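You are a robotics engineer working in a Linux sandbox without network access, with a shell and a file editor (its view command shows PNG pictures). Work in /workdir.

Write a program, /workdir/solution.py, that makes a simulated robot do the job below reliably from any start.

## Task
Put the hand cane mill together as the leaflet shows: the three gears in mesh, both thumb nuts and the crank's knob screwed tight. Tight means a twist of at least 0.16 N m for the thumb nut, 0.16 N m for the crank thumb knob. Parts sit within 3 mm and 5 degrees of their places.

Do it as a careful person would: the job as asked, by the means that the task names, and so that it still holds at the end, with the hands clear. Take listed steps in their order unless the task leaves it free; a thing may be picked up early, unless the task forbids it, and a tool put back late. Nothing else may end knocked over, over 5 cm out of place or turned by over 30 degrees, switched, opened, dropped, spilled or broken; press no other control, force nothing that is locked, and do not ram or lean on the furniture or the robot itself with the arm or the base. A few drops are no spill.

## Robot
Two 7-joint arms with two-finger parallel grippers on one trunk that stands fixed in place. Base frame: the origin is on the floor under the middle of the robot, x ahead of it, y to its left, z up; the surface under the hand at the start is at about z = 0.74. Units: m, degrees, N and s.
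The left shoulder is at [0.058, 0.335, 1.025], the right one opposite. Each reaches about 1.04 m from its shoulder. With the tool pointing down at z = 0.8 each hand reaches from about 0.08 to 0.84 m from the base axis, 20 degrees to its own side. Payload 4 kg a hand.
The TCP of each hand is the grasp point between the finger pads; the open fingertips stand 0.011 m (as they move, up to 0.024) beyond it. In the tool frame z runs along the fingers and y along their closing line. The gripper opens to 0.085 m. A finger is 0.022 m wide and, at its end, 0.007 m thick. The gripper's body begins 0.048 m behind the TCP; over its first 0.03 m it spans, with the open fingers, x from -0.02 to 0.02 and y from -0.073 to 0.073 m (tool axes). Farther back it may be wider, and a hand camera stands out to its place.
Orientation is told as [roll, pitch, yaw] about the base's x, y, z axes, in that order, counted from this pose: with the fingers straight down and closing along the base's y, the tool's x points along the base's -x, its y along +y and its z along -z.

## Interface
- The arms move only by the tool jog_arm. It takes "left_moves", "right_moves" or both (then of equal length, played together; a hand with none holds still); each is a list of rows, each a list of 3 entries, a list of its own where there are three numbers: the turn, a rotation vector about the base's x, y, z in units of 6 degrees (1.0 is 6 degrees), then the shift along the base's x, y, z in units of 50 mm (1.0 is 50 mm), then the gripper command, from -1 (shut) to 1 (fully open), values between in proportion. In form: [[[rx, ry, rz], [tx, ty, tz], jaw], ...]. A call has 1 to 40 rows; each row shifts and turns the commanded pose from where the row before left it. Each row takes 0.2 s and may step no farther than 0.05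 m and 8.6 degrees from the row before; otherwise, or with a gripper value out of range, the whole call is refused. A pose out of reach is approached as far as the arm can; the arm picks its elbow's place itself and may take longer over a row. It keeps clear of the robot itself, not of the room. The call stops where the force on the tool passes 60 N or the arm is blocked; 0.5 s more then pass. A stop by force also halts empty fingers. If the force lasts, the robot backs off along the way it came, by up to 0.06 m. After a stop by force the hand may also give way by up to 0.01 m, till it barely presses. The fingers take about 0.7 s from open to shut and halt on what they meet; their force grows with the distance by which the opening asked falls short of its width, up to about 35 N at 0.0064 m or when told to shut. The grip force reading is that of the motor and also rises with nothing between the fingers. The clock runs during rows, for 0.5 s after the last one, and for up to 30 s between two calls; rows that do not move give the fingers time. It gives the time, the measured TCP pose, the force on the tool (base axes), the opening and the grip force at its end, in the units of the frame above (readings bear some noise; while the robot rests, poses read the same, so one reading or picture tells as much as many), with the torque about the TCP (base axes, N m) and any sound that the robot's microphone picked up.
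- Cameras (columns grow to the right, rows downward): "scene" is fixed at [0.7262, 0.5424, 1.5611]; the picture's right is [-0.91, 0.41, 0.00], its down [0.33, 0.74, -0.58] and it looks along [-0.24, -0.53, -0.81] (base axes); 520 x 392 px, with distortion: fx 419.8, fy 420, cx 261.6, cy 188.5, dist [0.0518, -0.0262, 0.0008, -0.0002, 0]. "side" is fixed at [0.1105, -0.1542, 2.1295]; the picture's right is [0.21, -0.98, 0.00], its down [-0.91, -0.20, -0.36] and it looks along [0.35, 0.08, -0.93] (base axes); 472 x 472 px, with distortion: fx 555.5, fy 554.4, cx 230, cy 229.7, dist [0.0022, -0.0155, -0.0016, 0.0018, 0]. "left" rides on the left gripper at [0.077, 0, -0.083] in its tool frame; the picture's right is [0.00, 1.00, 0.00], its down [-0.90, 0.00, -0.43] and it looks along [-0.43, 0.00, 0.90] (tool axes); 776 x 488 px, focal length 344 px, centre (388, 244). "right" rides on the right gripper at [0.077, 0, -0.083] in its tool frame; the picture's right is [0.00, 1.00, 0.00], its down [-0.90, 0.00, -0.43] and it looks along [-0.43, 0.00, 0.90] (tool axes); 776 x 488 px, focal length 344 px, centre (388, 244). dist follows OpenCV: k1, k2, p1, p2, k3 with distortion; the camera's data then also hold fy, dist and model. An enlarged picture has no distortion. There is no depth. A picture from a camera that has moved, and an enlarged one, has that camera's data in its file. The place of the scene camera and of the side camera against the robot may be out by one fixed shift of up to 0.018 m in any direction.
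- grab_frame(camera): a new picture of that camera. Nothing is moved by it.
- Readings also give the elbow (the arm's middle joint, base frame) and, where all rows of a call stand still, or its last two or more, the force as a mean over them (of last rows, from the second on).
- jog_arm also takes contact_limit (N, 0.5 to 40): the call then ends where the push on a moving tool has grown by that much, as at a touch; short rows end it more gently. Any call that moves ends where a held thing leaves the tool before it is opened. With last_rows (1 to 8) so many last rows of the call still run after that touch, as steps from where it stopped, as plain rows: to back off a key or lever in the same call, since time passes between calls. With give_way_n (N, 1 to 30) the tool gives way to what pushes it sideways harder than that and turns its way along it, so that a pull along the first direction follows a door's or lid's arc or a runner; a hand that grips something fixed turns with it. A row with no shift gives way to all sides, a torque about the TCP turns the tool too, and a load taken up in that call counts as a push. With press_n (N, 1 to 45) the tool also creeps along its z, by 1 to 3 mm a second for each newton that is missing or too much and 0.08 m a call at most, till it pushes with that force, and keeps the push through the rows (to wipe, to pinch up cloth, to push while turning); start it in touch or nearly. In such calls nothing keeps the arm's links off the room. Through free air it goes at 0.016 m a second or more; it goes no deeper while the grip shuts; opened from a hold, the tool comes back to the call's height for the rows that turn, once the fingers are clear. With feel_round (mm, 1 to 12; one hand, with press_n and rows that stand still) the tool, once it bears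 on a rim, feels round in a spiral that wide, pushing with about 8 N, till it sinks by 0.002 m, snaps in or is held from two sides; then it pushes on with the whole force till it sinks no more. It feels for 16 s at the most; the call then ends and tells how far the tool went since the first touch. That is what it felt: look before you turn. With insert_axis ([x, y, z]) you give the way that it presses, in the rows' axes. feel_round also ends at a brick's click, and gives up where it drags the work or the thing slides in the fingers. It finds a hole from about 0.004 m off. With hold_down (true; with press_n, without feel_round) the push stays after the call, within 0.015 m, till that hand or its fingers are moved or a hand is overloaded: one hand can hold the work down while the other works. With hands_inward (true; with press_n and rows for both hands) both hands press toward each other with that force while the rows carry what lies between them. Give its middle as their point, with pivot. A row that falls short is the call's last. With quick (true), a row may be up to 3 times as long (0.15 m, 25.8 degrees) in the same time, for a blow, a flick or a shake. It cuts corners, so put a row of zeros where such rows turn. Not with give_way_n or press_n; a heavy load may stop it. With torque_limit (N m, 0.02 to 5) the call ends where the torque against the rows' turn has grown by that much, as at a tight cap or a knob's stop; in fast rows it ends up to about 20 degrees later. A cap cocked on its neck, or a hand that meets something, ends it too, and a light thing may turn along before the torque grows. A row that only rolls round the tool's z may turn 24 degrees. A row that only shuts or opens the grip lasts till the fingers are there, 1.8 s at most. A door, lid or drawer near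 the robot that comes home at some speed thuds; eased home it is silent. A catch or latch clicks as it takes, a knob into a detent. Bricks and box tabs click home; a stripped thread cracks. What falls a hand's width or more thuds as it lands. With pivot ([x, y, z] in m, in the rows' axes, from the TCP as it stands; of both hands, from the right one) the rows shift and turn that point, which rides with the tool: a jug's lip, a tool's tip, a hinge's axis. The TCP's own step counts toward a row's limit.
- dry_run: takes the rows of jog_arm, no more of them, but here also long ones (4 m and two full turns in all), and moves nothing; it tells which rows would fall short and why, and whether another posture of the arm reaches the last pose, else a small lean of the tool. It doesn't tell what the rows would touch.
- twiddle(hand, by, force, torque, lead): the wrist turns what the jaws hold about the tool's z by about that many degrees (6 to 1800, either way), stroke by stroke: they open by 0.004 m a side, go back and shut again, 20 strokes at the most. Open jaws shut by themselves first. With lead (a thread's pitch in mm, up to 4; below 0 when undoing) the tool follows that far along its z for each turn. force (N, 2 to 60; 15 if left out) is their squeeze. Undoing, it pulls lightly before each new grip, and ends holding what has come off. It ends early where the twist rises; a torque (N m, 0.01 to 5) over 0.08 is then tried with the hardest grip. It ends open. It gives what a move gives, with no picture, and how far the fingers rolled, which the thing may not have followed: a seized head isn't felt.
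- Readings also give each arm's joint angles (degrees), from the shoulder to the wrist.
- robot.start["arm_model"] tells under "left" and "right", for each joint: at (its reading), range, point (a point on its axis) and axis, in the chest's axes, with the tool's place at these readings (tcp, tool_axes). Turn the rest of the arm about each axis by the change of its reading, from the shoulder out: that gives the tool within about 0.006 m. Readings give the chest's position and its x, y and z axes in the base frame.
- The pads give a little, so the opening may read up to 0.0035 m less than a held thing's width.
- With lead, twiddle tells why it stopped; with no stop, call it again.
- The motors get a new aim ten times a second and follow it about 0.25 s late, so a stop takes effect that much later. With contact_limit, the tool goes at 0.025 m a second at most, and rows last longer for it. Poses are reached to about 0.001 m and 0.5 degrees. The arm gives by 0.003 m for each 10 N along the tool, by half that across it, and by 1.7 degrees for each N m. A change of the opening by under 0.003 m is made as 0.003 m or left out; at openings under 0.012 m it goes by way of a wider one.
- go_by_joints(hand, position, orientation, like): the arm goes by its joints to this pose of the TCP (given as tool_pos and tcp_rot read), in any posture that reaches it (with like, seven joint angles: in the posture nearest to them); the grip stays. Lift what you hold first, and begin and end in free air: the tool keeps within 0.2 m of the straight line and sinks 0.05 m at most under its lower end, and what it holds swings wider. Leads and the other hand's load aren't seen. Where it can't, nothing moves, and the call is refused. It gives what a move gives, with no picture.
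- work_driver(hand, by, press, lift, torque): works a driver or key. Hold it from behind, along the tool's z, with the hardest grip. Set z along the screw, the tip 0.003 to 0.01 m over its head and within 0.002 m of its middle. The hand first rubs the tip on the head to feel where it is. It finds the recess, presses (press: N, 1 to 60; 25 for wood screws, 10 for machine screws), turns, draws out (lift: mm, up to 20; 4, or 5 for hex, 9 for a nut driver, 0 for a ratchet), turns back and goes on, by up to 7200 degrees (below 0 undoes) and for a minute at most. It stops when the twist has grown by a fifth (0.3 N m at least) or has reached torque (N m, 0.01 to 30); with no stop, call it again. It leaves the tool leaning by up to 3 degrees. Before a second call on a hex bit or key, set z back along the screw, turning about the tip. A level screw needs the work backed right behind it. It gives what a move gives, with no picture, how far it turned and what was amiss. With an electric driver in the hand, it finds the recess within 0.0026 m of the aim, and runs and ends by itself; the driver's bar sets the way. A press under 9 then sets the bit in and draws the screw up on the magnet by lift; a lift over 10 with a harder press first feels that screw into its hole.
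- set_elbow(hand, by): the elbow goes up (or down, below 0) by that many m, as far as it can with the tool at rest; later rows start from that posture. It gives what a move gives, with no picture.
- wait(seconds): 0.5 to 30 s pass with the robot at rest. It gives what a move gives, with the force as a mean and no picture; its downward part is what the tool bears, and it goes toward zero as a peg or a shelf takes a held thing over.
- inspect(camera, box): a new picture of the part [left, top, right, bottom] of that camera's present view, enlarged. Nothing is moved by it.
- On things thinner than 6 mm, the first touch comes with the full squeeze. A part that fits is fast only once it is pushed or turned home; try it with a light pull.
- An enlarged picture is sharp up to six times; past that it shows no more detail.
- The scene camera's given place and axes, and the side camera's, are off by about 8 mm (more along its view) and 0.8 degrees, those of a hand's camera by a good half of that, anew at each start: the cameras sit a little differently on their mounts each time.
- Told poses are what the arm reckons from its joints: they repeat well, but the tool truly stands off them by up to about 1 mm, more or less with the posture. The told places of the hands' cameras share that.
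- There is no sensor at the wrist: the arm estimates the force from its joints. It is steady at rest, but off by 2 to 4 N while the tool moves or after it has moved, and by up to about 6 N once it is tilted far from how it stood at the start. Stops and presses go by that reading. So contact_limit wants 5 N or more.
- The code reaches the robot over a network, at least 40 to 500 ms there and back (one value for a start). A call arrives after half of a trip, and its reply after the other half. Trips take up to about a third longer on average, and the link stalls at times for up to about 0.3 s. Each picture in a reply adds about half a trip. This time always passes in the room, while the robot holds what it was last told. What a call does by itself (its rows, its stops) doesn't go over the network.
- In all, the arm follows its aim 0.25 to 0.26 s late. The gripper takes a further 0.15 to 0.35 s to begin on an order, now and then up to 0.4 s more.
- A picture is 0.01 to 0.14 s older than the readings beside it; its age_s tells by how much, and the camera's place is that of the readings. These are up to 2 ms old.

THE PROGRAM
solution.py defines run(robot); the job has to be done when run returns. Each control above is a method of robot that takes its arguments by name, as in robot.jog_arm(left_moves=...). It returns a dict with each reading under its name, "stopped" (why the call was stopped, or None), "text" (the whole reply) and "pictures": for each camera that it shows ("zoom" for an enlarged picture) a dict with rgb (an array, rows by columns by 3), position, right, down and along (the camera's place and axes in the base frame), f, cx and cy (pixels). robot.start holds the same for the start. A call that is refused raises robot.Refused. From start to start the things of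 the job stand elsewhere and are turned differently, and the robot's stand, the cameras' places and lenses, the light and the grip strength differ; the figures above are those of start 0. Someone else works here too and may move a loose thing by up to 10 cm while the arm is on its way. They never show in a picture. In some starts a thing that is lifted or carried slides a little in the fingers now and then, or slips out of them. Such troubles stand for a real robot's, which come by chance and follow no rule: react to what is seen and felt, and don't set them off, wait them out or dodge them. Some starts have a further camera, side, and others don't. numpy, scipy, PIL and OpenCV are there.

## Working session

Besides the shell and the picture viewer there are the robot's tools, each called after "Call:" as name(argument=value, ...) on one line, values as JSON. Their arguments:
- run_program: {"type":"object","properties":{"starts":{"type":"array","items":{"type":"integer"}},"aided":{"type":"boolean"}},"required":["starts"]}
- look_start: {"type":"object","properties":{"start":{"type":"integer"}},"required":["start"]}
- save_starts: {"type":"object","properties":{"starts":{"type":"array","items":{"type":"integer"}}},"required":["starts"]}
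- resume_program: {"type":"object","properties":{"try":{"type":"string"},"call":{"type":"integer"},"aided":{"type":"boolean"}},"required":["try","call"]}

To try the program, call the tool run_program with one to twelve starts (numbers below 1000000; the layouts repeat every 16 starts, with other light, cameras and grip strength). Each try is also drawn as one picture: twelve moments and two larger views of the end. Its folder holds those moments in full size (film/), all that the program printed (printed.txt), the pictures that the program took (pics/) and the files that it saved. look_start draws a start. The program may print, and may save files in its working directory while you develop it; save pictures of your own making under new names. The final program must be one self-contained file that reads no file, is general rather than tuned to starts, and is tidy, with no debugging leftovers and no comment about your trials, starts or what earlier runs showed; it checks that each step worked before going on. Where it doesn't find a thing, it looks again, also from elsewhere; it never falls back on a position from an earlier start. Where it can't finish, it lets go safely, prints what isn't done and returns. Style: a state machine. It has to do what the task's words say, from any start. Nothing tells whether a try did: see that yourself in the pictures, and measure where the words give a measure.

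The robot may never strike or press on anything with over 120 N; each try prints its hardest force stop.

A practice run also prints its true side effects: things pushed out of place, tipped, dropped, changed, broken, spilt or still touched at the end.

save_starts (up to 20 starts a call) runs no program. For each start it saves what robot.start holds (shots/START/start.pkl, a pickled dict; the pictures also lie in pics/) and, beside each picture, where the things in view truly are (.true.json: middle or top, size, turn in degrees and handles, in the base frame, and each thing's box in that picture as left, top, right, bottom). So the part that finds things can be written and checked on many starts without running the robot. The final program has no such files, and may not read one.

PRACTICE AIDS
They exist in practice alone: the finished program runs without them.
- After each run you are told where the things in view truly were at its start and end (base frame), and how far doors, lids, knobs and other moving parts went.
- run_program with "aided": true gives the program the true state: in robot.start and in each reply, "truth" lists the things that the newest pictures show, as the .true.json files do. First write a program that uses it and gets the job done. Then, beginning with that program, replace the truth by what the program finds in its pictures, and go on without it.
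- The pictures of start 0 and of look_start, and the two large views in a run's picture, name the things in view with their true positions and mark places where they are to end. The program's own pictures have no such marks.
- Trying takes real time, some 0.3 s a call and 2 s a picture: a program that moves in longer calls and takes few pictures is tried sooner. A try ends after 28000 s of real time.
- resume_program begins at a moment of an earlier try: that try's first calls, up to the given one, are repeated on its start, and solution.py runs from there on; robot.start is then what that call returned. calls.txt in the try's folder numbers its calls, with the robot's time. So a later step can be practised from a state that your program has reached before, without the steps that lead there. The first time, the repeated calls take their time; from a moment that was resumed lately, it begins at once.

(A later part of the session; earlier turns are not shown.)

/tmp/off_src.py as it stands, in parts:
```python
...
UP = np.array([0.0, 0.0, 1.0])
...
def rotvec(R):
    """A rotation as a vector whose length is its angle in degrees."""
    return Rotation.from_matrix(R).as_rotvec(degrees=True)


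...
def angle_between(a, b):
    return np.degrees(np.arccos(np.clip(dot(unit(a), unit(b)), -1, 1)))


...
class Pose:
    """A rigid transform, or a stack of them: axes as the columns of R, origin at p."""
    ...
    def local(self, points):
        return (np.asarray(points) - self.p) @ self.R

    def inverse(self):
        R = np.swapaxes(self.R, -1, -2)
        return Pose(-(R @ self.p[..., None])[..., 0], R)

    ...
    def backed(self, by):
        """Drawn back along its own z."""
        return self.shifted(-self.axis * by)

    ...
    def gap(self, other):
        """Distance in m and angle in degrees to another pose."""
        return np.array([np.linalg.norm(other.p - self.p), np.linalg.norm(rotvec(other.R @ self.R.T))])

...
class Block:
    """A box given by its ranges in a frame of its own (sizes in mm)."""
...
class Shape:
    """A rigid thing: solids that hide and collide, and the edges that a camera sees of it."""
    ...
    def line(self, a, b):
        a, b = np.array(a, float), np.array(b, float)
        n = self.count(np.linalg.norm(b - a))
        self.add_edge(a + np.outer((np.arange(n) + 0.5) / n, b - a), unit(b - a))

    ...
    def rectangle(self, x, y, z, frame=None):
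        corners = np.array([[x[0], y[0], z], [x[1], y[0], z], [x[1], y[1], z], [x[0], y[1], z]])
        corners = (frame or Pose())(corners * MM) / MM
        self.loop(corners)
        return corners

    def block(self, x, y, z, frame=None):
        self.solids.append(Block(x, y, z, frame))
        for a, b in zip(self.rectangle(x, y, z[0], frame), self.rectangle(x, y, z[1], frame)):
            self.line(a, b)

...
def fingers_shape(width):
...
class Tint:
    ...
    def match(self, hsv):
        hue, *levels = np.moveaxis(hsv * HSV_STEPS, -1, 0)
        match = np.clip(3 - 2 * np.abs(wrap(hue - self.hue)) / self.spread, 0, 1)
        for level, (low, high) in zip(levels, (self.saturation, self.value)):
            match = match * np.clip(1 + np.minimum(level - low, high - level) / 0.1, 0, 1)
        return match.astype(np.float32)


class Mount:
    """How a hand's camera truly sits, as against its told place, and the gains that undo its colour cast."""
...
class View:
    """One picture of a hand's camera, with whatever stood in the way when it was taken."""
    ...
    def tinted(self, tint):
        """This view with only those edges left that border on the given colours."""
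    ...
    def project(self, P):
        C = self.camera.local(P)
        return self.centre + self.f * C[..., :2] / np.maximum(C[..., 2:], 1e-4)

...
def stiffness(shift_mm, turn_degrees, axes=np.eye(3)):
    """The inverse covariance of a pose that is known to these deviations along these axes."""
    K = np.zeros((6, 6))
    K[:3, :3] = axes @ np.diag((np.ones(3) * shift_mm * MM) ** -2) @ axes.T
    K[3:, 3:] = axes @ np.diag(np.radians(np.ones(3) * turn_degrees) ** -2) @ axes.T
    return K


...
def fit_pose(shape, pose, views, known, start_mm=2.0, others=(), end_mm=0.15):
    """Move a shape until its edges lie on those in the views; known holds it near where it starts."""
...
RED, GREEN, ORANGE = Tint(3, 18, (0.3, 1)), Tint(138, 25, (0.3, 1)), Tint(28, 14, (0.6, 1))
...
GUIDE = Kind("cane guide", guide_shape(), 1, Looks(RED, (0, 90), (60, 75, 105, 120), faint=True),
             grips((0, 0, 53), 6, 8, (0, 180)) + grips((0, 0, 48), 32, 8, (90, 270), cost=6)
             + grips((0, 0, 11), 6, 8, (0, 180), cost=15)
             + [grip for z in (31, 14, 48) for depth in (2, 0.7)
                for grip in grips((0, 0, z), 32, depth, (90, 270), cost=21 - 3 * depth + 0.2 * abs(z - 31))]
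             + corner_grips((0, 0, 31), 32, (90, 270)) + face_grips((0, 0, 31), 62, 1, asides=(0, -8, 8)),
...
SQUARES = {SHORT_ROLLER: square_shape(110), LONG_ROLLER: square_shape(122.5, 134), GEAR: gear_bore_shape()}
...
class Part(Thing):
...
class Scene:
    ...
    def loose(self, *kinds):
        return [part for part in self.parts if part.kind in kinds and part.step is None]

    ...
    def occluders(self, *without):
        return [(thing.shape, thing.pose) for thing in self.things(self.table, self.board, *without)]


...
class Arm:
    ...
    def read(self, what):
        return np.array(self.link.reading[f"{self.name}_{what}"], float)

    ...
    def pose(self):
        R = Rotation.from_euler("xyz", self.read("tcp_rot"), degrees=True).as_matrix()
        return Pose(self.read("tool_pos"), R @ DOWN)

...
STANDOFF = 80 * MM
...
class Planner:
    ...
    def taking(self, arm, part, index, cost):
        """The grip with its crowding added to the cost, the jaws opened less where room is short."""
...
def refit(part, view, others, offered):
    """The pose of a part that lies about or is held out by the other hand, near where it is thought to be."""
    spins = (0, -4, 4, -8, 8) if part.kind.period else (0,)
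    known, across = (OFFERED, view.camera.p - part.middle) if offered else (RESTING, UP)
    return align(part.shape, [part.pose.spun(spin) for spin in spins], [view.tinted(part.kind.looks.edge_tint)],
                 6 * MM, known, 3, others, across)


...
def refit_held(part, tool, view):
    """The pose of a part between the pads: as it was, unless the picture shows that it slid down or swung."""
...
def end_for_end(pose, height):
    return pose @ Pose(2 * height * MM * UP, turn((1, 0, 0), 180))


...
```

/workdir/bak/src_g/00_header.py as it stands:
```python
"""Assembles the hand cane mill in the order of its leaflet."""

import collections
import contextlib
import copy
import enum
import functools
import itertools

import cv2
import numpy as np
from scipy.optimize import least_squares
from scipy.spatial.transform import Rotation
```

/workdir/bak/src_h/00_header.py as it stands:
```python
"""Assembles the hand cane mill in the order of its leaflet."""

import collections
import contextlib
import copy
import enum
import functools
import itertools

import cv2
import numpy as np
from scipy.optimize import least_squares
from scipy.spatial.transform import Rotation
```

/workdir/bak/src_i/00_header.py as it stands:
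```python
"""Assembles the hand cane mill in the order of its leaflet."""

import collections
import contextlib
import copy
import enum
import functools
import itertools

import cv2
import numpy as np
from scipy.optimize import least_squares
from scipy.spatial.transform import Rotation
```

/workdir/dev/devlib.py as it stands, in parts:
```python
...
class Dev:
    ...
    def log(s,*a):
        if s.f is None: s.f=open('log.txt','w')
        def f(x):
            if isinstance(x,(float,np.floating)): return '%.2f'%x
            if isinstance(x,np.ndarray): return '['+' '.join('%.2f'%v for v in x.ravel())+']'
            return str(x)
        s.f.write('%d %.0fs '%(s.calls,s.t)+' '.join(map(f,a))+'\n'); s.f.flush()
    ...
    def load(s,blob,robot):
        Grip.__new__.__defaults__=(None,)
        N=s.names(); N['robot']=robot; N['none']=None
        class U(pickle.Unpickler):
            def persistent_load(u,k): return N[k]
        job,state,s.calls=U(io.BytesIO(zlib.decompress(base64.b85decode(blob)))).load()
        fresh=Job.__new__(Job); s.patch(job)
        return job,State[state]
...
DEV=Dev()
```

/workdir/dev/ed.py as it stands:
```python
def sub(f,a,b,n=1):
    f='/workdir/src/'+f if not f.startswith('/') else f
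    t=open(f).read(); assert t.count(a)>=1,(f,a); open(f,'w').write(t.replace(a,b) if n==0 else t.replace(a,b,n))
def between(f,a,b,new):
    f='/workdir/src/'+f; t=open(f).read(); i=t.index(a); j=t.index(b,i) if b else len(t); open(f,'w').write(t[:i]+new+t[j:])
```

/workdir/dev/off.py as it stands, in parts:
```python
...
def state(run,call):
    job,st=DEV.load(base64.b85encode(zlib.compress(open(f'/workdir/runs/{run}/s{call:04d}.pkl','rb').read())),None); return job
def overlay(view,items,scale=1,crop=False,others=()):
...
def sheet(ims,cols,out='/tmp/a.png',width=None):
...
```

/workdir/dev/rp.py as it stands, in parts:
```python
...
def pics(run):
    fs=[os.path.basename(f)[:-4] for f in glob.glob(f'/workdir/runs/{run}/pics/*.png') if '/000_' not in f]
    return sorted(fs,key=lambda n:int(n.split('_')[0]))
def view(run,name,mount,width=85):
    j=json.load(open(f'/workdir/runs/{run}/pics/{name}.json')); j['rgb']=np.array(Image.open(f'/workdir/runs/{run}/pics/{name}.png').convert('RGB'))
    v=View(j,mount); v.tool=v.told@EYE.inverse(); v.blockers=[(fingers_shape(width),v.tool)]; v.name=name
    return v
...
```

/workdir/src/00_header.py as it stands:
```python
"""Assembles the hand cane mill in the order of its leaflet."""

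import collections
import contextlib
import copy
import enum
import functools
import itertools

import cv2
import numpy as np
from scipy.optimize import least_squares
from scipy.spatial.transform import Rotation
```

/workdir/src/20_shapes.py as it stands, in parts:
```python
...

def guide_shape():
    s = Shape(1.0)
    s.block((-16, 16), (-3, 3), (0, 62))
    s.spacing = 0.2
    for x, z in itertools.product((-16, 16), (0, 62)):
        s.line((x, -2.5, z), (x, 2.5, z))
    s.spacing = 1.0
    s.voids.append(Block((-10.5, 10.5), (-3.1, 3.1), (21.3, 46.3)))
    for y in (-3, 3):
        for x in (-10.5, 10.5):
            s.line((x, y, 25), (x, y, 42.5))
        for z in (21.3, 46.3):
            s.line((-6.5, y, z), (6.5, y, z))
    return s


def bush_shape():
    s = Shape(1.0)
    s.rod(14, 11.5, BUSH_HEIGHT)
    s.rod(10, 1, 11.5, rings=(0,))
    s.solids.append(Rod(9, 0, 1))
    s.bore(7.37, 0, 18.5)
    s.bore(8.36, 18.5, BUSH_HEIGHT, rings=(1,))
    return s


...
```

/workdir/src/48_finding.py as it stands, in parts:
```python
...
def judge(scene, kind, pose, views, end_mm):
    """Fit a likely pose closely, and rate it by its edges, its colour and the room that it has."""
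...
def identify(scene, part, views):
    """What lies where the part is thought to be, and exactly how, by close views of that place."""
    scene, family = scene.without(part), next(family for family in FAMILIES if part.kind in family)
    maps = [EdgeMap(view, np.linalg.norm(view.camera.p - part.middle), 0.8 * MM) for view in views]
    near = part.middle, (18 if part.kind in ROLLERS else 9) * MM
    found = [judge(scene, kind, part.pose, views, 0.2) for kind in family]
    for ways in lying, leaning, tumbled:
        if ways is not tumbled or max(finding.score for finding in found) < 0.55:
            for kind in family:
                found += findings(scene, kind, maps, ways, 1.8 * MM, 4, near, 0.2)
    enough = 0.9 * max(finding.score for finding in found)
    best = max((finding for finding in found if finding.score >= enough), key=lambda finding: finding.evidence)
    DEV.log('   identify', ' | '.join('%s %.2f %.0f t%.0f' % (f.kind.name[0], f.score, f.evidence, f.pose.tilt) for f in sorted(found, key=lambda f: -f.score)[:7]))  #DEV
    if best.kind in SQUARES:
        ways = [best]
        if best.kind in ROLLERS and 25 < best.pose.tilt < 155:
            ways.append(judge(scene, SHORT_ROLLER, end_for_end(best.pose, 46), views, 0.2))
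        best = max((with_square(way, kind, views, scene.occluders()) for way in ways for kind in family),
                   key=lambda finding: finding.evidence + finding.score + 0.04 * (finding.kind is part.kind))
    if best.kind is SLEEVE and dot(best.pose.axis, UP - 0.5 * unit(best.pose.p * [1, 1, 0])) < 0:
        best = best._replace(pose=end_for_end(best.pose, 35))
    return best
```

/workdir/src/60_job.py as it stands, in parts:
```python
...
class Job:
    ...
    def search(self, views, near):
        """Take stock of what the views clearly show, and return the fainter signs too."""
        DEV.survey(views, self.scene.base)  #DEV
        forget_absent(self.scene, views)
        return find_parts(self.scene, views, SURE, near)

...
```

View /tmp/a.png

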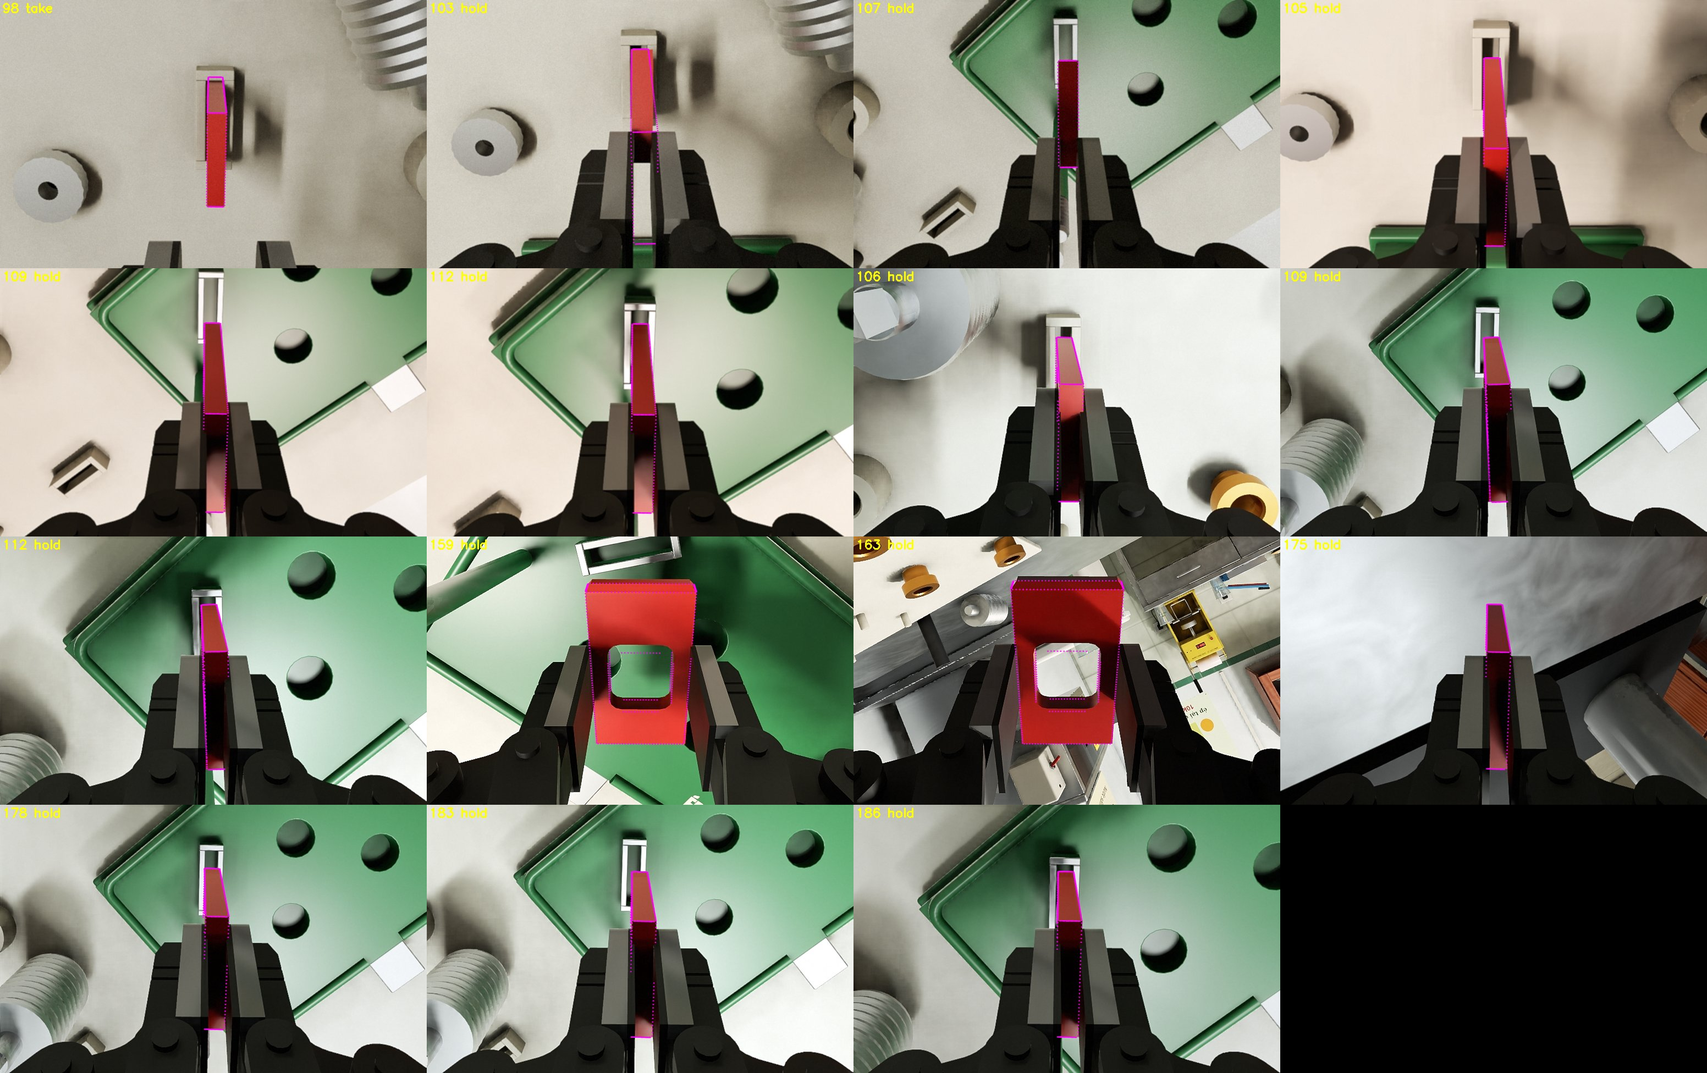

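```bash
cd /workdir && python3 - <<'E'
import glob,re,numpy as np,collections
slips=collections.Counter(); takes=collections.Counter()
for f in sorted(glob.glob('runs/0[12][0-9]_*/log.txt')+glob.glob('runs/031*/log.txt')):
    run=f.split('/')[1]
    if int(run[:3])<17 or int(run[:3]) in (25,26,27,28,29): continue
    st=''; ev=[]
    for l in open(f):
        m=re.match(r'(\d+) \d+s == (\w+) (.*?) ?cpu',l)
        if m: st=(m.group(2),m.group(3))
        if ' shut ' in l and st: takes[st[1]]+=1
        if ' held ' in l and 'ratings' in l or re.search(r's +held ',l):
            v=re.findall(r'\[([^\]]*)\]',l)
            if len(v)>=2:
                try: d=np.array(v[-2].split(),float); r=np.array(v[-1].split(),float)
                except: continue
                if len(d)==3 and np.linalg.norm(d)>3.5: ev.append(f'{st[0][:4]}:{st[1].split()[-1]}:{np.linalg.norm(d):.0f}mm/{np.linalg.norm(r):.0f}')
        if 'TROUBLE' in l and ('left the' in l or 'slipped' in l): ev.append(f'{st[0][:4]}:{st[1].split()[-1]}:OUT'); slips[st[1]]+=1
    if ev: print(run,' '.join(ev))
print(slips); print(takes)
E
grep -h "" runs/024*/printed.txt runs/030*/printed.txt | cut -c1-90 | sort | uniq -c | sort -rn | head -30
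```

```text
017_start48 CARR:guide:OUT TAKE:guide:4mm/4 CARR:guide:6mm/3 TAKE:roller:4mm/2 CARR:roller:8mm/5 AIM:roller:4mm/4 CARR:roller:4mm/3 TAKE:sleeve:OUT CARR:gear:7mm/3 CARR:knob:4mm/14
017_start49 TAKE:guide:12mm/10 CARR:guide:12mm/10 AIM:guide:7mm/1 AIM:bush:6mm/12
017_start50 TAKE:roller:27mm/15 CARR:roller:52mm/21 AIM:roller:62mm/23 CARR:sleeve:7mm/5 AIM:knob:4mm/14
019_start65 AIM:guide:OUT
019_start71 CARR:bush:OUT TAKE:bush:OUT CARR:roller:15mm/10 CARR:bridge:OUT TAKE:nut:OUT PASS:nut:11mm/25 CARR:nut:9mm/2 CARR:crank:9mm/7
019_start73 CARR:knob:4mm/14
019_start74 CARR:guide:7mm/1 CARR:bush:OUT
019_start75 CARR:roller:12mm/6 AIM:roller:14mm/6
019_start76 CARR:guide:OUT
019_start77 CARR:roller:OUT
020_start81 TAKE:guide:25mm/23 CARR:guide:11mm/9 TAKE:roller:12mm/8 CARR:roller:10mm/7 AIM:roller:14mm/9
020_start82 AIM:knob:4mm/10
020_start83 TAKE:guide:5mm/3 CARR:guide:10mm/5 AIM:guide:10mm/5 TAKE:roller:6mm/1
020_start84 CARR:knob:4mm/11
020_start85 TAKE:roller:OUT TAKE:sleeve:6mm/5 CARR:knob:5mm/12
020_start88 TAKE:guide:7mm/4 CARR:guide:4mm/1 AIM:roller:4mm/1 TAKE:bridge:OUT CARR:bridge:OUT CARR:gear:OUT CARR:knob:OUT CARR:knob:4mm/9 AIM:knob:4mm/11
020_start90 CARR:guide:24mm/18 TAKE:bush:OUT PASS:roller:5mm/2 AIM:sleeve:29mm/24
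020_start92 TAKE:roller:10mm/7
020_start93 CARR:roller:26mm/19
020_start94 CARR:gear:OUT CARR:gear:OUT CARR:gear:OUT
020_start95 TAKE:guide:OUT CARR:roller:28mm/20 TAKE:roller:4mm/2 AIM:knob:4mm/8
021_start81 AIM:nut:10mm/30
022_start102 TAKE:roller:9mm/7 CARR:roller:7mm/2 CARR:knob:4mm/11
022_start104 AIM:roller:4mm/1
022_start105 CARR:roller:14mm/6
022_start107 AIM:knob:4mm/14
022_start108 AIM:sleeve:28mm/22 CARR:knob:4mm/12
022_start109 PASS:roller:31mm/23 CARR:roller:4mm/3 TAKE:sleeve:7mm/1
022_start110 CARR:roller:OUT PASS:roller:35mm/27 AIM:roller:16mm/11 TAKE:sleeve:7mm/6 CARR:knob:4mm/15
022_start113 TAKE:guide:8mm/6 CARR:guide:8mm/7 AIM:guide:8mm/7 AIM:roller:4mm/2 TAKE:roller:13mm/10 CARR:roller:13mm/10 AIM:roller:12mm/10
022_start97 TAKE:guide:10mm/9 CARR:guide:11mm/9 AIM:guide:10mm/9 TAKE:roller:11mm/10 CARR:roller:10mm/9 AIM:roller:10mm/7 AIM:nut:11mm/29
022_start99 CARR:roller:28mm/20 TAKE:roller:OUT CARR:roller:OUT TAKE:roller:5mm/3 CARR:roller:4mm/5 AIM:roller:12mm/7 CARR:gear:OUT
031_start144 CARR:guide:OUT CARR:guide:OUT PASS:guide:4mm/2
031_start147 TAKE:guide:9mm/2 CARR:guide:24mm/21 SET_:guide:OUT
031_start149 TAKE:guide:OUT
031_start151 TAKE:guide:OUT
031_start153 CARR:guide:4mm/1
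Counter({'cane guide': 9, 'brass gear': 5, 'bronze bush': 4, 'mill bridge': 3, 'short roller': 3, 'long roller': 2, 'spacer sleeve': 1, 'thumb nut': 1, 'crank thumb knob': 1})
Counter({'bronze bush': 130, 'brass gear': 94, 'thumb nut': 89, 'short roller': 74, 'cane guide': 69, 'spacer sleeve': 60, 'crank thumb knob': 40, 'long roller': 37, 'mill bridge': 33, 'mill crank': 27})
      5 not done: the brass gear is not fitted
      5 examine: the right camera finds no place to look from
      4 examine: the bronze bush is not where it was
      3 take: the right arm was stopped: stopped in row 6 (right hand): the held thing left the to
      3 examine: the brass gear is not where it was
      2 take: the thumb nut is not between the fingers
      2 take: the bronze bush is not between the fingers
      2 take: the brass gear is not between the fingers
      2 not done: the thumb nut is not fitted
      2 not done: the spacer sleeve is not fitted
      2 not done: the mill crank is not fitted
      2 not done: the crank thumb knob is not fitted
      2 carry: the mill crank has shifted in the fingers
      2 carry: the left arm was stopped: stopped in row 5 (left hand): the held thing left the too
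      2 carry: the cane guide has shifted in the fingers
      2 carry: the brass gear has shifted in the fingers
      2 aim: the brass gear has shifted in the fingers
      1 screw: the thumb nut is not between the fingers
      1 pass: the left arm was stopped: stopped in row 5 (left hand): the held thing left the tool
      1 not done: the short roller is not fitted
      1 not done: the mill bridge is not fitted
      1 not done: the long roller is not fitted
      1 examine: the thumb nut is not where it was
      1 examine: the long roller was taken for another roller
      1 examine: a part has been moved
      1 check: the thumb nut is not home
      1 carry: the right arm was stopped: stopped in row 8 (right hand): the held thing left the t
      1 carry: the right arm was stopped: stopped in row 5 (right hand): the held thing left the t
      1 carry: the right arm was stopped: stopped in row 11 (right hand): the held thing left the 
      1 carry: the mill bridge has shifted in the fingers
```

```bash
cd /workdir && ls runs/031_start147/pics | grep png | sort -V | awk -F_ '$1>=115 && $1<=135' | tr '\n' ' '; ls runs/031_start144/pics | grep png | sort -V | awk -F_ '$1>=230 && $1<=400' | tr '\n' ' '; ls runs/031_start147/s01*.pkl
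```

```text
115_right.png 120_zoom.png 126_zoom.png 131_zoom.png 230_zoom.png 234_zoom.png 243_zoom.png 246_zoom.png 247_zoom.png 249_zoom.png 254_zoom.png 259_zoom.png 262_zoom.png 270_right.png 273_right.png 277_right.png 285_right.png 288_right.png 292_right.png 296_zoom.png 297_right.png 300_zoom.png 301_right.png 306_zoom.png 317_zoom.png 318_right.png 321_zoom.png 322_right.png 331_right.png 334_right.png 337_right.png 341_zoom.png 342_right.png 346_zoom.png 347_right.png 351_zoom.png 363_zoom.png 364_right.png 367_zoom.png 368_right.png 374_zoom.png 386_zoom.png 387_left.png 390_zoom.png 391_left.png 398_zoom.png 399_left.png runs/031_start147/s0103.pkl
runs/031_start147/s0107.pkl
runs/031_start147/s0110.pkl
runs/031_start147/s0112.pkl
runs/031_start147/s0116.pkl
runs/031_start147/s0128.pkl
runs/031_start147/s0130.pkl
```

```bash
cd /workdir && ls runs/031_start147/pics | grep png | sort -V | tr '\n' ' ' | cut -c300-900; python3 - <<'E'
import sys; sys.path.insert(0,'/workdir/dev')
from off import *
job=state('031_start147',128); sc=job.scene; g=sc.loose(GUIDE)[0]
print('\n',sc.base.local(g.middle)*1000); print(g.pose.R)
for p in sc.parts:
    if np.linalg.norm(p.middle-g.middle)<0.12: print(p.kind.name,sc.base.local(p.middle)*1000)
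S=pickle.load(open('/workdir/runs/031_start147/survey0128.pkl','rb'))
ims=[]
for v in S['views']:
    im=cv2.imdecode(v[0],1); ims.append(cv2.resize(im[120:370,240:540],None,fx=2,fy=2,interpolation=cv2.INTER_CUBIC))
sheet(ims,3)
E
```

```text
77_zoom.png 080_zoom.png 084_left.png 088_left.png 091_left.png 095_left.png 098_left.png 102_left.png 110_zoom.png 111_right.png 114_zoom.png 115_right.png 120_zoom.png 126_zoom.png 131_zoom.png 147_right.png 150_right.png 155_right.png 163_right.png 166_right.png 170_right.png 176_left.png 179_left.png 182_left.png 186_left.png 191_left.png 195_left.png 200_right.png 203_right.png 207_right.png 210_right.png 213_right.png 216_right.png 219_right.png 223_right.png 226_right.png 233_right.png 236_right.png 239_right.png 244_right.png 248_right.png 257_right.png 260_right.png 263_right.png 269_lTraceback (most recent call last):
  File "<stdin>", line 3, in <module>
IndexError: list index out of range
```

View /tmp/a.png

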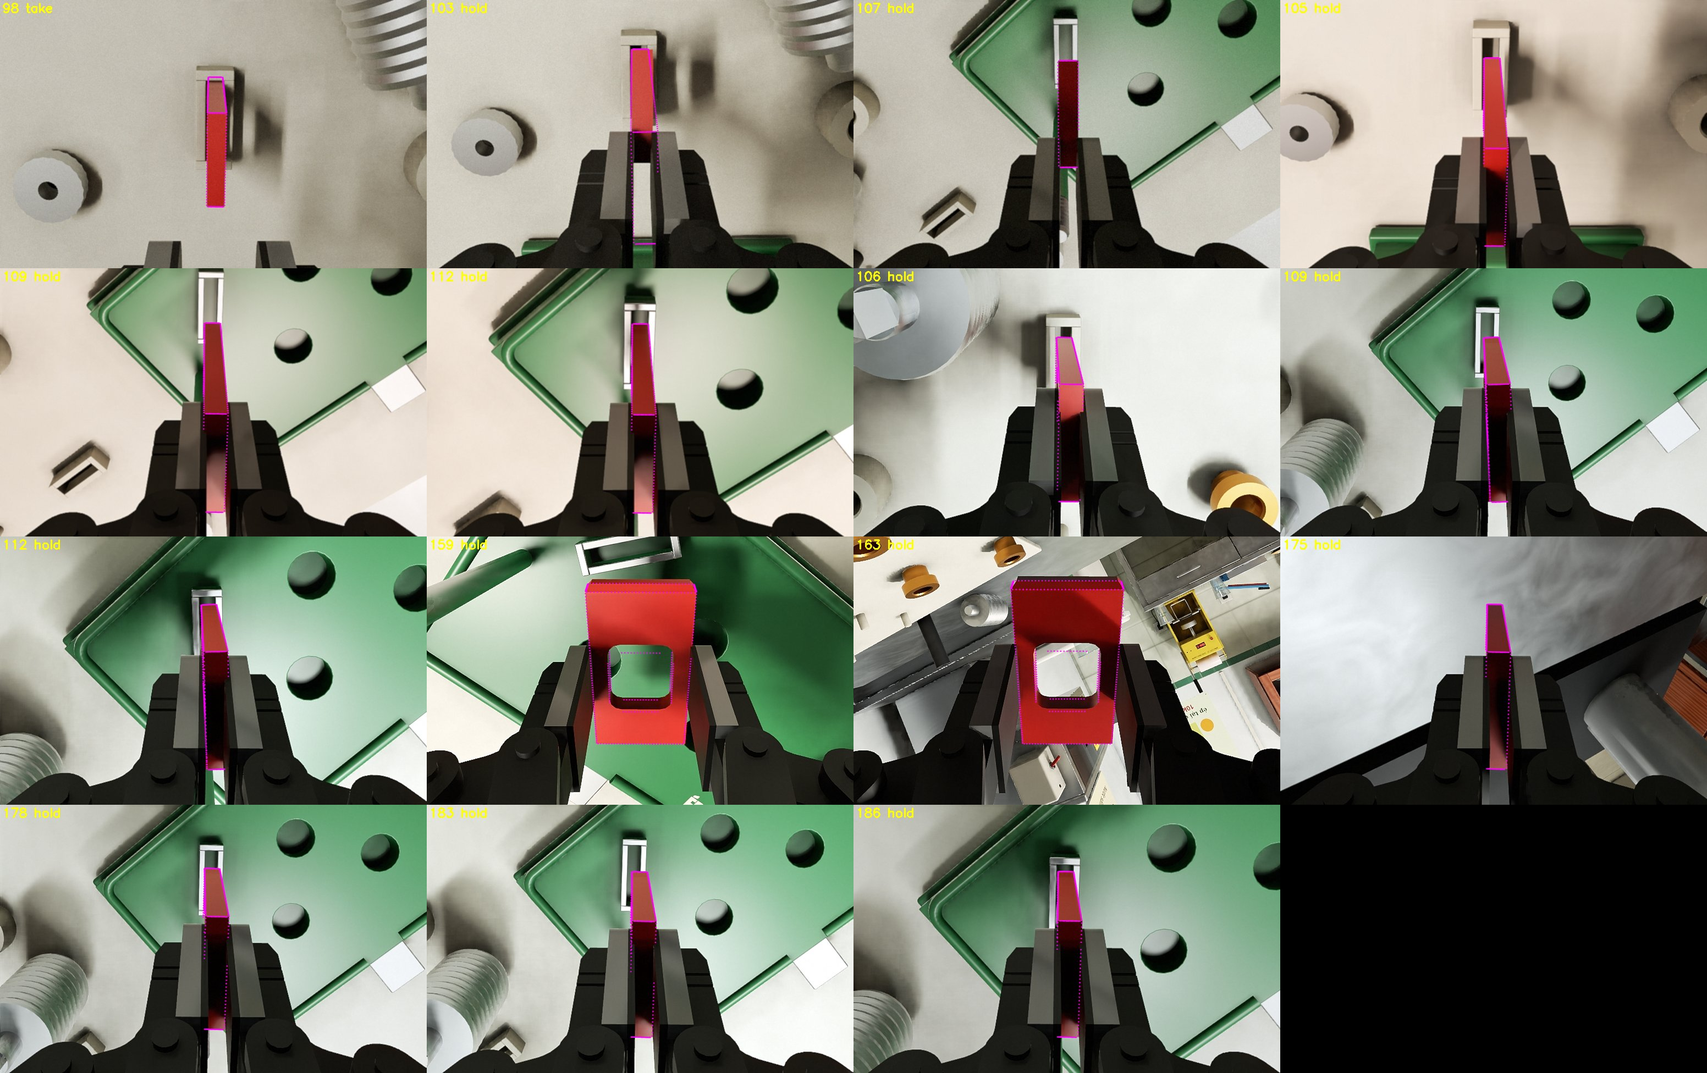

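```bash
cd /workdir && python3 - <<'E'
import sys; sys.path.insert(0,'/workdir/dev')
from off import *
job=state('031_start147',128); sc=job.scene; g=sc.vacated[-1]
print(sc.base.local(g.middle)*1000); print(g.pose.R)
for p in sc.parts:
    if np.linalg.norm(p.middle-g.middle)<0.12: print(p.kind.name,sc.base.local(p.middle)*1000)
S=pickle.load(open('/workdir/runs/031_start147/survey0128.pkl','rb'))
ims=[]
for v in S['views']:
    pic=dict(rgb=cv2.imdecode(v[0],1),position=v[1],right=v[2][:,0],down=v[2][:,1],along=v[2][:,2],f=v[3],cx=v[4][0]+.5,cy=v[4][1]+.5)
    m=Mount(); m.error=Pose(v[5],v[6]); w=View(pic,m); u=w.project(g.middle).astype(int)
    im=overlay(w,[(g.shape,g.pose)],4); ims.append(im[max(u[1]*4-220,0):u[1]*4+220,max(u[0]*4-260,0):u[0]*4+260])
sheet(ims,3)
E
```

```text
[-98.591 -13.409  -7.489]
[[ 0.407 -0.538  0.738]
 [ 0.442 -0.591 -0.675]
 [ 0.799  0.601 -0.003]]
thumb nut [-181.526  -33.943  -21.285]
```

View /tmp/a.png

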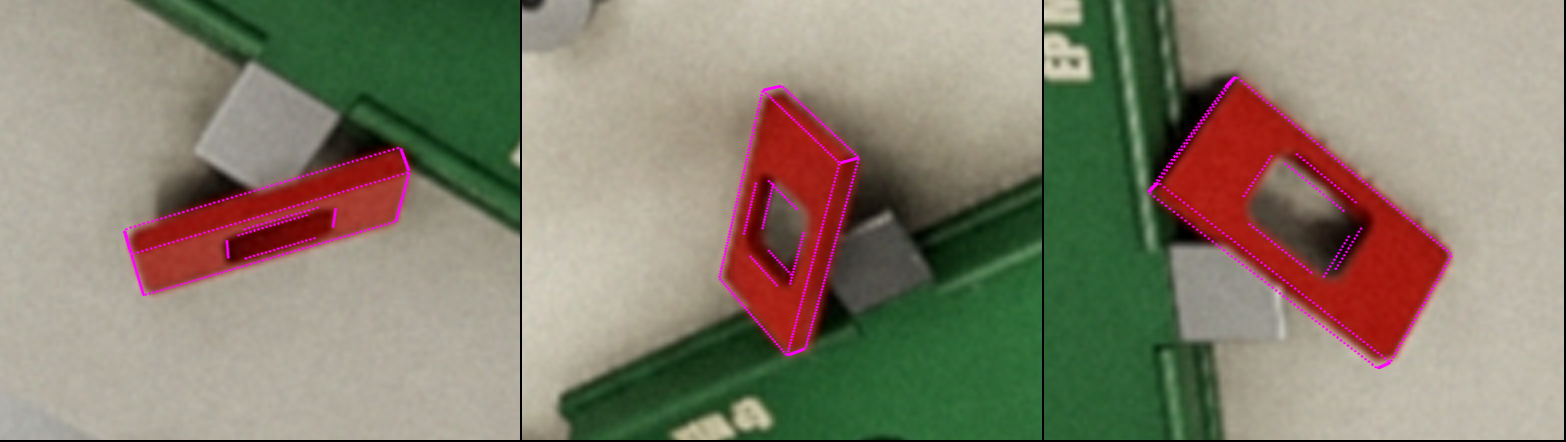

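```bash
cd /workdir && python3 - <<'E'
import sys; sys.path.insert(0,'/workdir/dev')
from off import *
ims=[]
for run,n in (('031_start153','o0159_hold.jpg'),('031_start153','o0163_hold.jpg')):
    im=np.array(Image.open(f'/workdir/runs/{run}/{n}'))[50:420,250:530]; ims.append(cv2.resize(im,None,fx=2,fy=2,interpolation=cv2.INTER_CUBIC))
fs=sorted(glob.glob('/workdir/runs/031_start*/o*_check.jpg'))
print([f[-26:] for f in fs])
for f in ('031_start88/'+sorted(os.path.basename(x) for x in glob.glob('/workdir/runs/031_start88/o*_exam1.jpg'))[0],'031_start88/'+sorted(os.path.basename(x) for x in glob.glob('/workdir/runs/031_start88/o*_check.jpg'))[-1]):
    im=np.array(Image.open(f'/workdir/runs/{f}'))[60:430,250:530]; ims.append(cv2.resize(im,None,fx=2,fy=2,interpolation=cv2.INTER_CUBIC))
sheet(ims,4,width=1800)
E
```

```text
['1_start144/o0221_check.jpg', '1_start144/o0228_check.jpg', '1_start144/o0447_check.jpg', '1_start144/o0454_check.jpg', '1_start145/o0112_check.jpg', '1_start145/o0119_check.jpg', '1_start145/o0200_check.jpg', '1_start145/o0207_check.jpg', '1_start149/o0117_check.jpg', '1_start149/o0124_check.jpg', '1_start149/o0204_check.jpg', '1_start149/o0211_check.jpg', '1_start151/o0117_check.jpg', '1_start151/o0124_check.jpg', '1_start151/o0204_check.jpg', '1_start151/o0211_check.jpg', '1_start153/o0117_check.jpg', '1_start153/o0124_check.jpg', '1_start153/o0192_check.jpg', '1_start153/o0199_check.jpg', '1_start158/o0141_check.jpg', '1_start158/o0148_check.jpg', '1_start158/o0206_check.jpg', '1_start158/o0213_check.jpg', '31_start88/o0116_check.jpg', '31_start88/o0123_check.jpg']
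```

View /tmp/a.png

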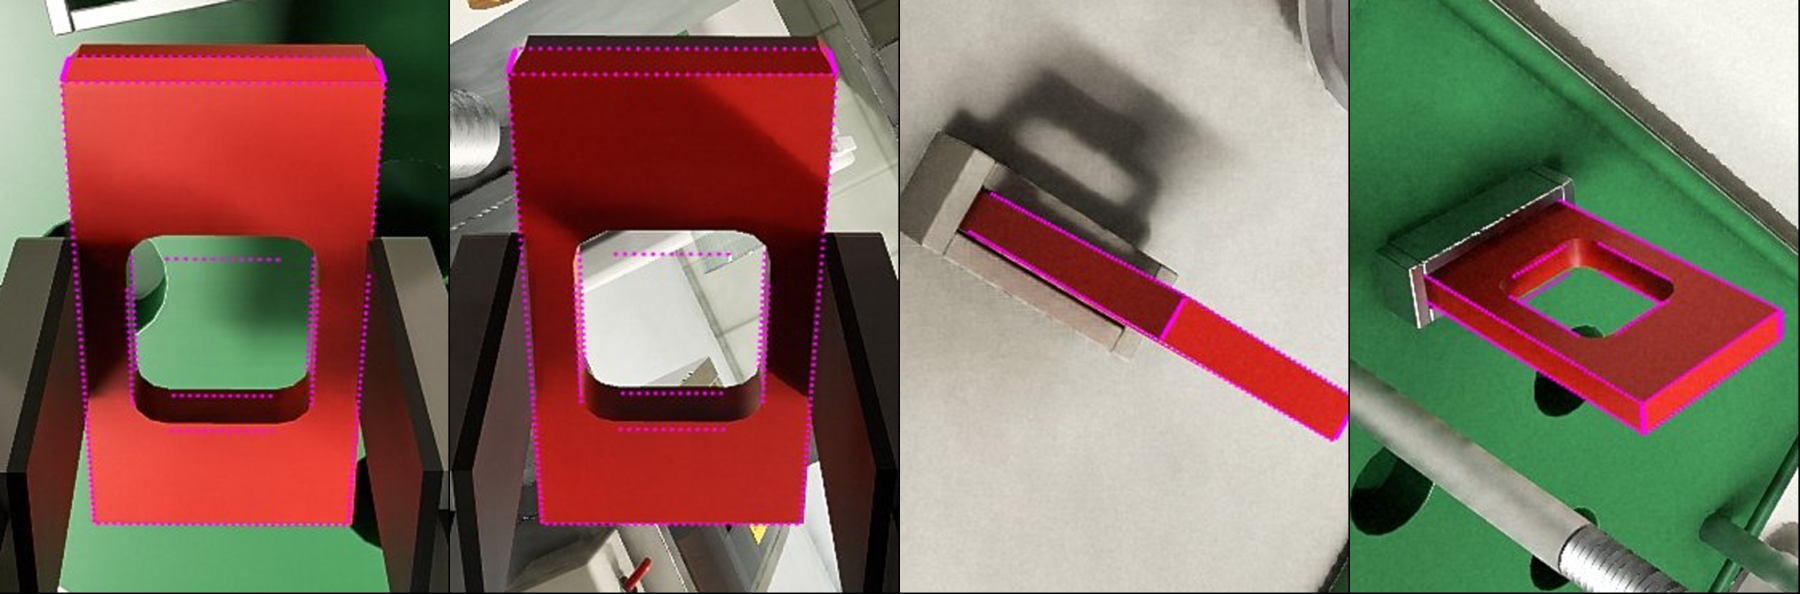

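```bash
cd /workdir/dev && cat > t85.py <<'E'
from off import *
DEV.log=lambda *a:None
def load_views(f):
    S=pickle.load(open(f,'rb')); V=[]
    for v in S['views']:
        pic=dict(rgb=cv2.imdecode(v[0],1),position=v[1],right=v[2][:,0],down=v[2][:,1],along=v[2][:,2],f=v[3],cx=v[4][0]+.5,cy=v[4][1]+.5)
        m=Mount(); m.error=Pose(v[5],v[6]); V.append(View(pic,m,[(fingers_shape(85),Pose(v[7],v[8]))]))
    return V
def shape(cx=1.5,cy=1.5,cz=1.5,w=10.5,z0=21.3,z1=46.3,top=62):
    s=Shape(1.0); s.solids.append(Block((-16,16),(-3,3),(cz,top))); s.solids.append(Block((-16+cx,16-cx),(-3+cy,3-cy),(0,cz+.01)))
    for a,b in zip(s.rectangle((-16,16),(-3,3),cz),s.rectangle((-16,16),(-3,3),top)): s.line(a,b)
    if cz>0: s.rectangle((-16+cx,16-cx),(-3+cy,3-cy),0)
    s.voids.append(Block((-w,w),(-3.1,3.1),(z0,z1)))
    for y in(-3,3):
        for x in(-w,w): s.line((x,y,z0+3.7),(x,y,z1-3.7))
        for z in(z0,z1): s.line((-6.5,y,z),(6.5,y,z))
    return s
if __name__=='__main__':
    D=[]
    for run,calls in (('031_start144',(132,185,265,308,412)),('031_start149',(149,184)),('031_start151',(149,184)),('031_start153',None),('031_start158',None),('031_start145',None)):
        if calls is None: calls=[int(f[-8:-4]) for f in sorted(glob.glob(f'/workdir/runs/{run}/exam*.pkl'))][1:]
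        for c in calls:
            try: job=state(run,c)
            except Exception as e: print(run,c,e); continue
            if job.part and job.part.kind is GUIDE: D.append((run,c,[v.tinted(RED) for v in load_views(f'/workdir/runs/{run}/exam{c:04d}.pkl')],job.part.pose,job.scene.occluders(job.part)))
    def score(s):
        R=[]
        for run,c,V,pose,oth in D:
            R.append([fit_pose(s,p,V,stiffness(2,3),1.5,oth).support for p in (pose,end_for_end(pose,31))])
        return np.array(R)
    for kw in (dict(cx=0,cy=0,cz=0),dict(),dict(cy=0),dict(cx=1,cy=1,cz=1),dict(cx=2,cy=2,cz=2),dict(cx=1.2,cy=1.2,cz=2),dict(cx=1.5,cy=1.5,cz=2.5),dict(z0=20.5),dict(z1=45.5),dict(z0=22),dict(z1=47),dict(w=11),dict(w=10)):
        R=score(shape(**kw)); print(kw,'mean %.3f'%R.max(1).mean(),'gap',(R[:,0]-R[:,1]).round(2),flush=True)
E
python3 t85.py
```

```text
{'cx': 0, 'cy': 0, 'cz': 0} mean 0.719 gap [ 0.08 -0.04  0.05  0.05  0.08  0.04  0.06  0.04  0.02  0.07  0.03  0.05]
{} mean 0.725 gap [ 0.02 -0.12  0.13  0.09  0.04  0.09  0.15  0.11  0.1   0.11  0.07  0.02]
{'cy': 0} mean 0.699 gap [ 0.12 -0.07  0.06  0.1   0.1   0.14  0.09  0.11  0.05  0.09  0.09 -0.02]
{'cx': 1, 'cy': 1, 'cz': 1} mean 0.714 gap [ 0.09 -0.08  0.1   0.08  0.06  0.08  0.13  0.1   0.09  0.04  0.09  0.04]
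{'cx': 2, 'cy': 2, 'cz': 2} mean 0.726 gap [ 0.04 -0.1   0.09  0.11  0.07  0.08  0.16  0.11  0.09  0.18  0.06 -0.01]
{'cx': 1.2, 'cy': 1.2, 'cz': 2} mean 0.749 gap [ 0.09 -0.14  0.19  0.18  0.12  0.14  0.17  0.11  0.05  0.16  0.11  0.08]
{'cx': 1.5, 'cy': 1.5, 'cz': 2.5} mean 0.726 gap [ 0.1  -0.13  0.16  0.14  0.11  0.13  0.18  0.11  0.05  0.16  0.11  0.04]
{'z0': 20.5} mean 0.747 gap [ 0.16 -0.14  0.16  0.11  0.08  0.13  0.15  0.14  0.11  0.12  0.1   0.04]
{'z1': 45.5} mean 0.723 gap [-0.01 -0.12  0.14  0.09  0.03  0.06  0.14  0.1   0.1   0.13  0.07  0.03]
{'z0': 22} mean 0.723 gap [ 0.03 -0.11  0.14  0.09  0.05  0.09  0.15  0.11  0.09  0.12  0.07  0.02]
{'z1': 47} mean 0.705 gap [-0.01 -0.11  0.12  0.07  0.04  0.06  0.14  0.09  0.11  0.1   0.07  0.01]
{'w': 11} mean 0.666 gap [ 0.01 -0.1   0.11  0.07  0.03  0.09  0.14  0.1   0.1   0.11  0.06  0.02]
{'w': 10} mean 0.684 gap [ 0.01 -0.11  0.12  0.08  0.05  0.07  0.14  0.09  0.11  0.1   0.06  0.03]
```

```bash
cd /workdir/dev && cat > t86.py <<'E'
from t85 import *
import t85,re
src=open('t85.py').read().split("if __name__=='__main__':")[1].split("    for kw in")[0]
exec('if 1:'+src)
D=[(r,c,V,p if r[-3:]!='144' or c!=185 else end_for_end(p,31),o) for r,c,V,p,o in D]
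def sc(kw):
    s=shape(**kw); return np.mean([fit_pose(s,p,V,stiffness(2,3),1.0,o).support for r,c,V,p,o in D])
best=dict(cx=1.2,cy=1.2,cz=2,w=10.5,z0=20.7,z1=46.2); b=sc(best); print(b)
for rnd,st in enumerate((.4,.2)):
    for k in best:
        for d in(-st,st):
            while True:
                t=dict(best); t[k]=round(t[k]+d,2); v=sc(t)
                if v>b+.001: best,b=t,v
                else: break
    print(best,b,flush=True)
E
python3 t86.py
```

```text
0.7602180651668738
{'cx': 1.6, 'cy': 1.2, 'cz': 2, 'w': 10.5, 'z0': 19.9, 'z1': 45.8} 0.7851918756787346
{'cx': 1.6, 'cy': 1.2, 'cz': 2, 'w': 10.5, 'z0': 20.1, 'z1': 46.0} 0.7882772310058531
```

```bash
cd /workdir && cat > /tmp/e.py <<'E'
import sys; sys.path.insert(0,'/workdir/dev')
from ed import *
between('20_shapes.py','def guide_shape():','def bush_shape','''def guide_shape():
    s = Shape(1.0)
    s.block((-16, 16), (-3, 3), (2, 62))
    s.solids.append(Block((-14.5, 14.5), (-1.75, 1.75), (0, 2)))
    s.rectangle((-14.5, 14.5), (-1.75, 1.75), 0)
    s.voids.append(Block((-10.5, 10.5), (-3.1, 3.1), (20, 46)))
    for y in (-3, 3):
        for x in (-10.5, 10.5):
            s.line((x, y, 24), (x, y, 42))
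        for z in (20, 46):
            s.line((-6.5, y, z), (6.5, y, z))
    s.spacing = 0.2
    for x, z in itertools.product((-16, 16), (2, 62)):
        s.line((x, -2.5, z), (x, 2.5, z))
    return s


''')
sub('48_finding.py','''    if best.kind in SQUARES:
''','''    if best.kind is GUIDE:
        best = max(best, judge(scene, GUIDE, end_for_end(best.pose, 31), views, 0.2), key=lambda way: way.score)
    if best.kind in SQUARES:
''')
E
python3 /tmp/e.py; cd dev; cat > t87.py <<'E'
# first in-hand fit of the guide against the hold that the grasp gave
from t85 import *
for run in ('031_start145','031_start149','031_start151','031_start153','031_start158','031_start88','031_start144','031_start147'):
    log=open(f'/workdir/runs/{run}/log.txt').read().split('\n')
    c=int(next(l for l in log if '== TAKE' in l).split()[0]); job=state(run,c); arm=job.arm; grip=job.taking.grip
    zs=[n for n in __import__('rp').pics(run) if n.endswith('zoom')]; rp=sys.modules['rp']
    k=next(i for i,n in enumerate(zs) if i>=12 and (job.part.pose@grip.tool).backed(STANDOFF).gap(rp.view(run,n,arm.mount).tool)[0]<0.006)
    def V(n,w):
        v=rp.view(run,n,arm.mount,w); return v
    v=V(zs[k],16); part=Part(GUIDE,job.part.pose); f=refit(part,v,[],False); 
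    tool=f.pose@grip.tool; hold=grip.hold; out=[]; ims=[]
    for n in zs[k+1:k+3]:
        v=V(n,6); part.pose=v.tool@hold; g=refit_held(part,v.tool,v); out.append('%.2f %s %s'%(g.support,((g.pose.p-part.pose.p)@v.tool.R*1000).round(1),(rotvec(g.pose.R@part.pose.R.T)@v.tool.R).round(1))); hold=v.tool.inverse()@g.pose
    print(run,'lean %.0f'%angle_between(tool.axis,-UP),'%.2f'%f.support,' | '.join(out))
E
python3 t87.py
```

```text
031_start145 lean 22 0.95 0.74 [ 0.1  0.9 -0.6] [ 0.9  0.3 -1.8] | 0.77 [-0.2  0.1  0.2] [-0.1  0.1  0.2]
031_start149 lean 0 0.76 0.80 [-0.9 -1.5  0. ] [ 0.1 -0.3 -0.4] | 0.87 [-0.1 -0.3 -0. ] [-0.2 -0.1  1. ]
031_start151 lean 0 0.72 0.83 [-0.5  0.4 -0.6] [0.6 0.  1.2] | 0.85 [-0.3  0.3  0.1] [-0.4 -0.1 -0.3]
031_start153 lean 15 0.96 0.74 [ 0.1 -0.6  0.2] [ 0.2 -0.1  1.7] | 0.73 [-0.1  1.  -0. ] [ 1.  -0.  -3.8]
031_start158 lean 14 0.68 0.60 [-1.3  0.8  0.4] [0.2 1.  0.3] | 0.67 [ 1.5  0.4 -2.4] [ 0.5 -0.2 -1.3]
031_start88 lean 4 0.76 0.77 [-1.1 -0.9 -0.2] [-0.2 -0.  -3.5] | 0.78 [ 0.1  0.  -0.1] [-0.  -0.1 -0.3]
031_start144 lean 22 0.94 0.84 [ 1.7 -0.1  0.8] [ 0.1  0.2 -0.7] | 0.32 [ 1.4 -0.   0.7] [ 0.5 -0.1 -1.1]
031_start147 lean 3 0.91 0.49 [ 3.3 -2.1  7.6] [0.5 4.7 1.1] | 0.56 [-0.2  0.3 -0. ] [-0.2  0.3 -0.5]
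```

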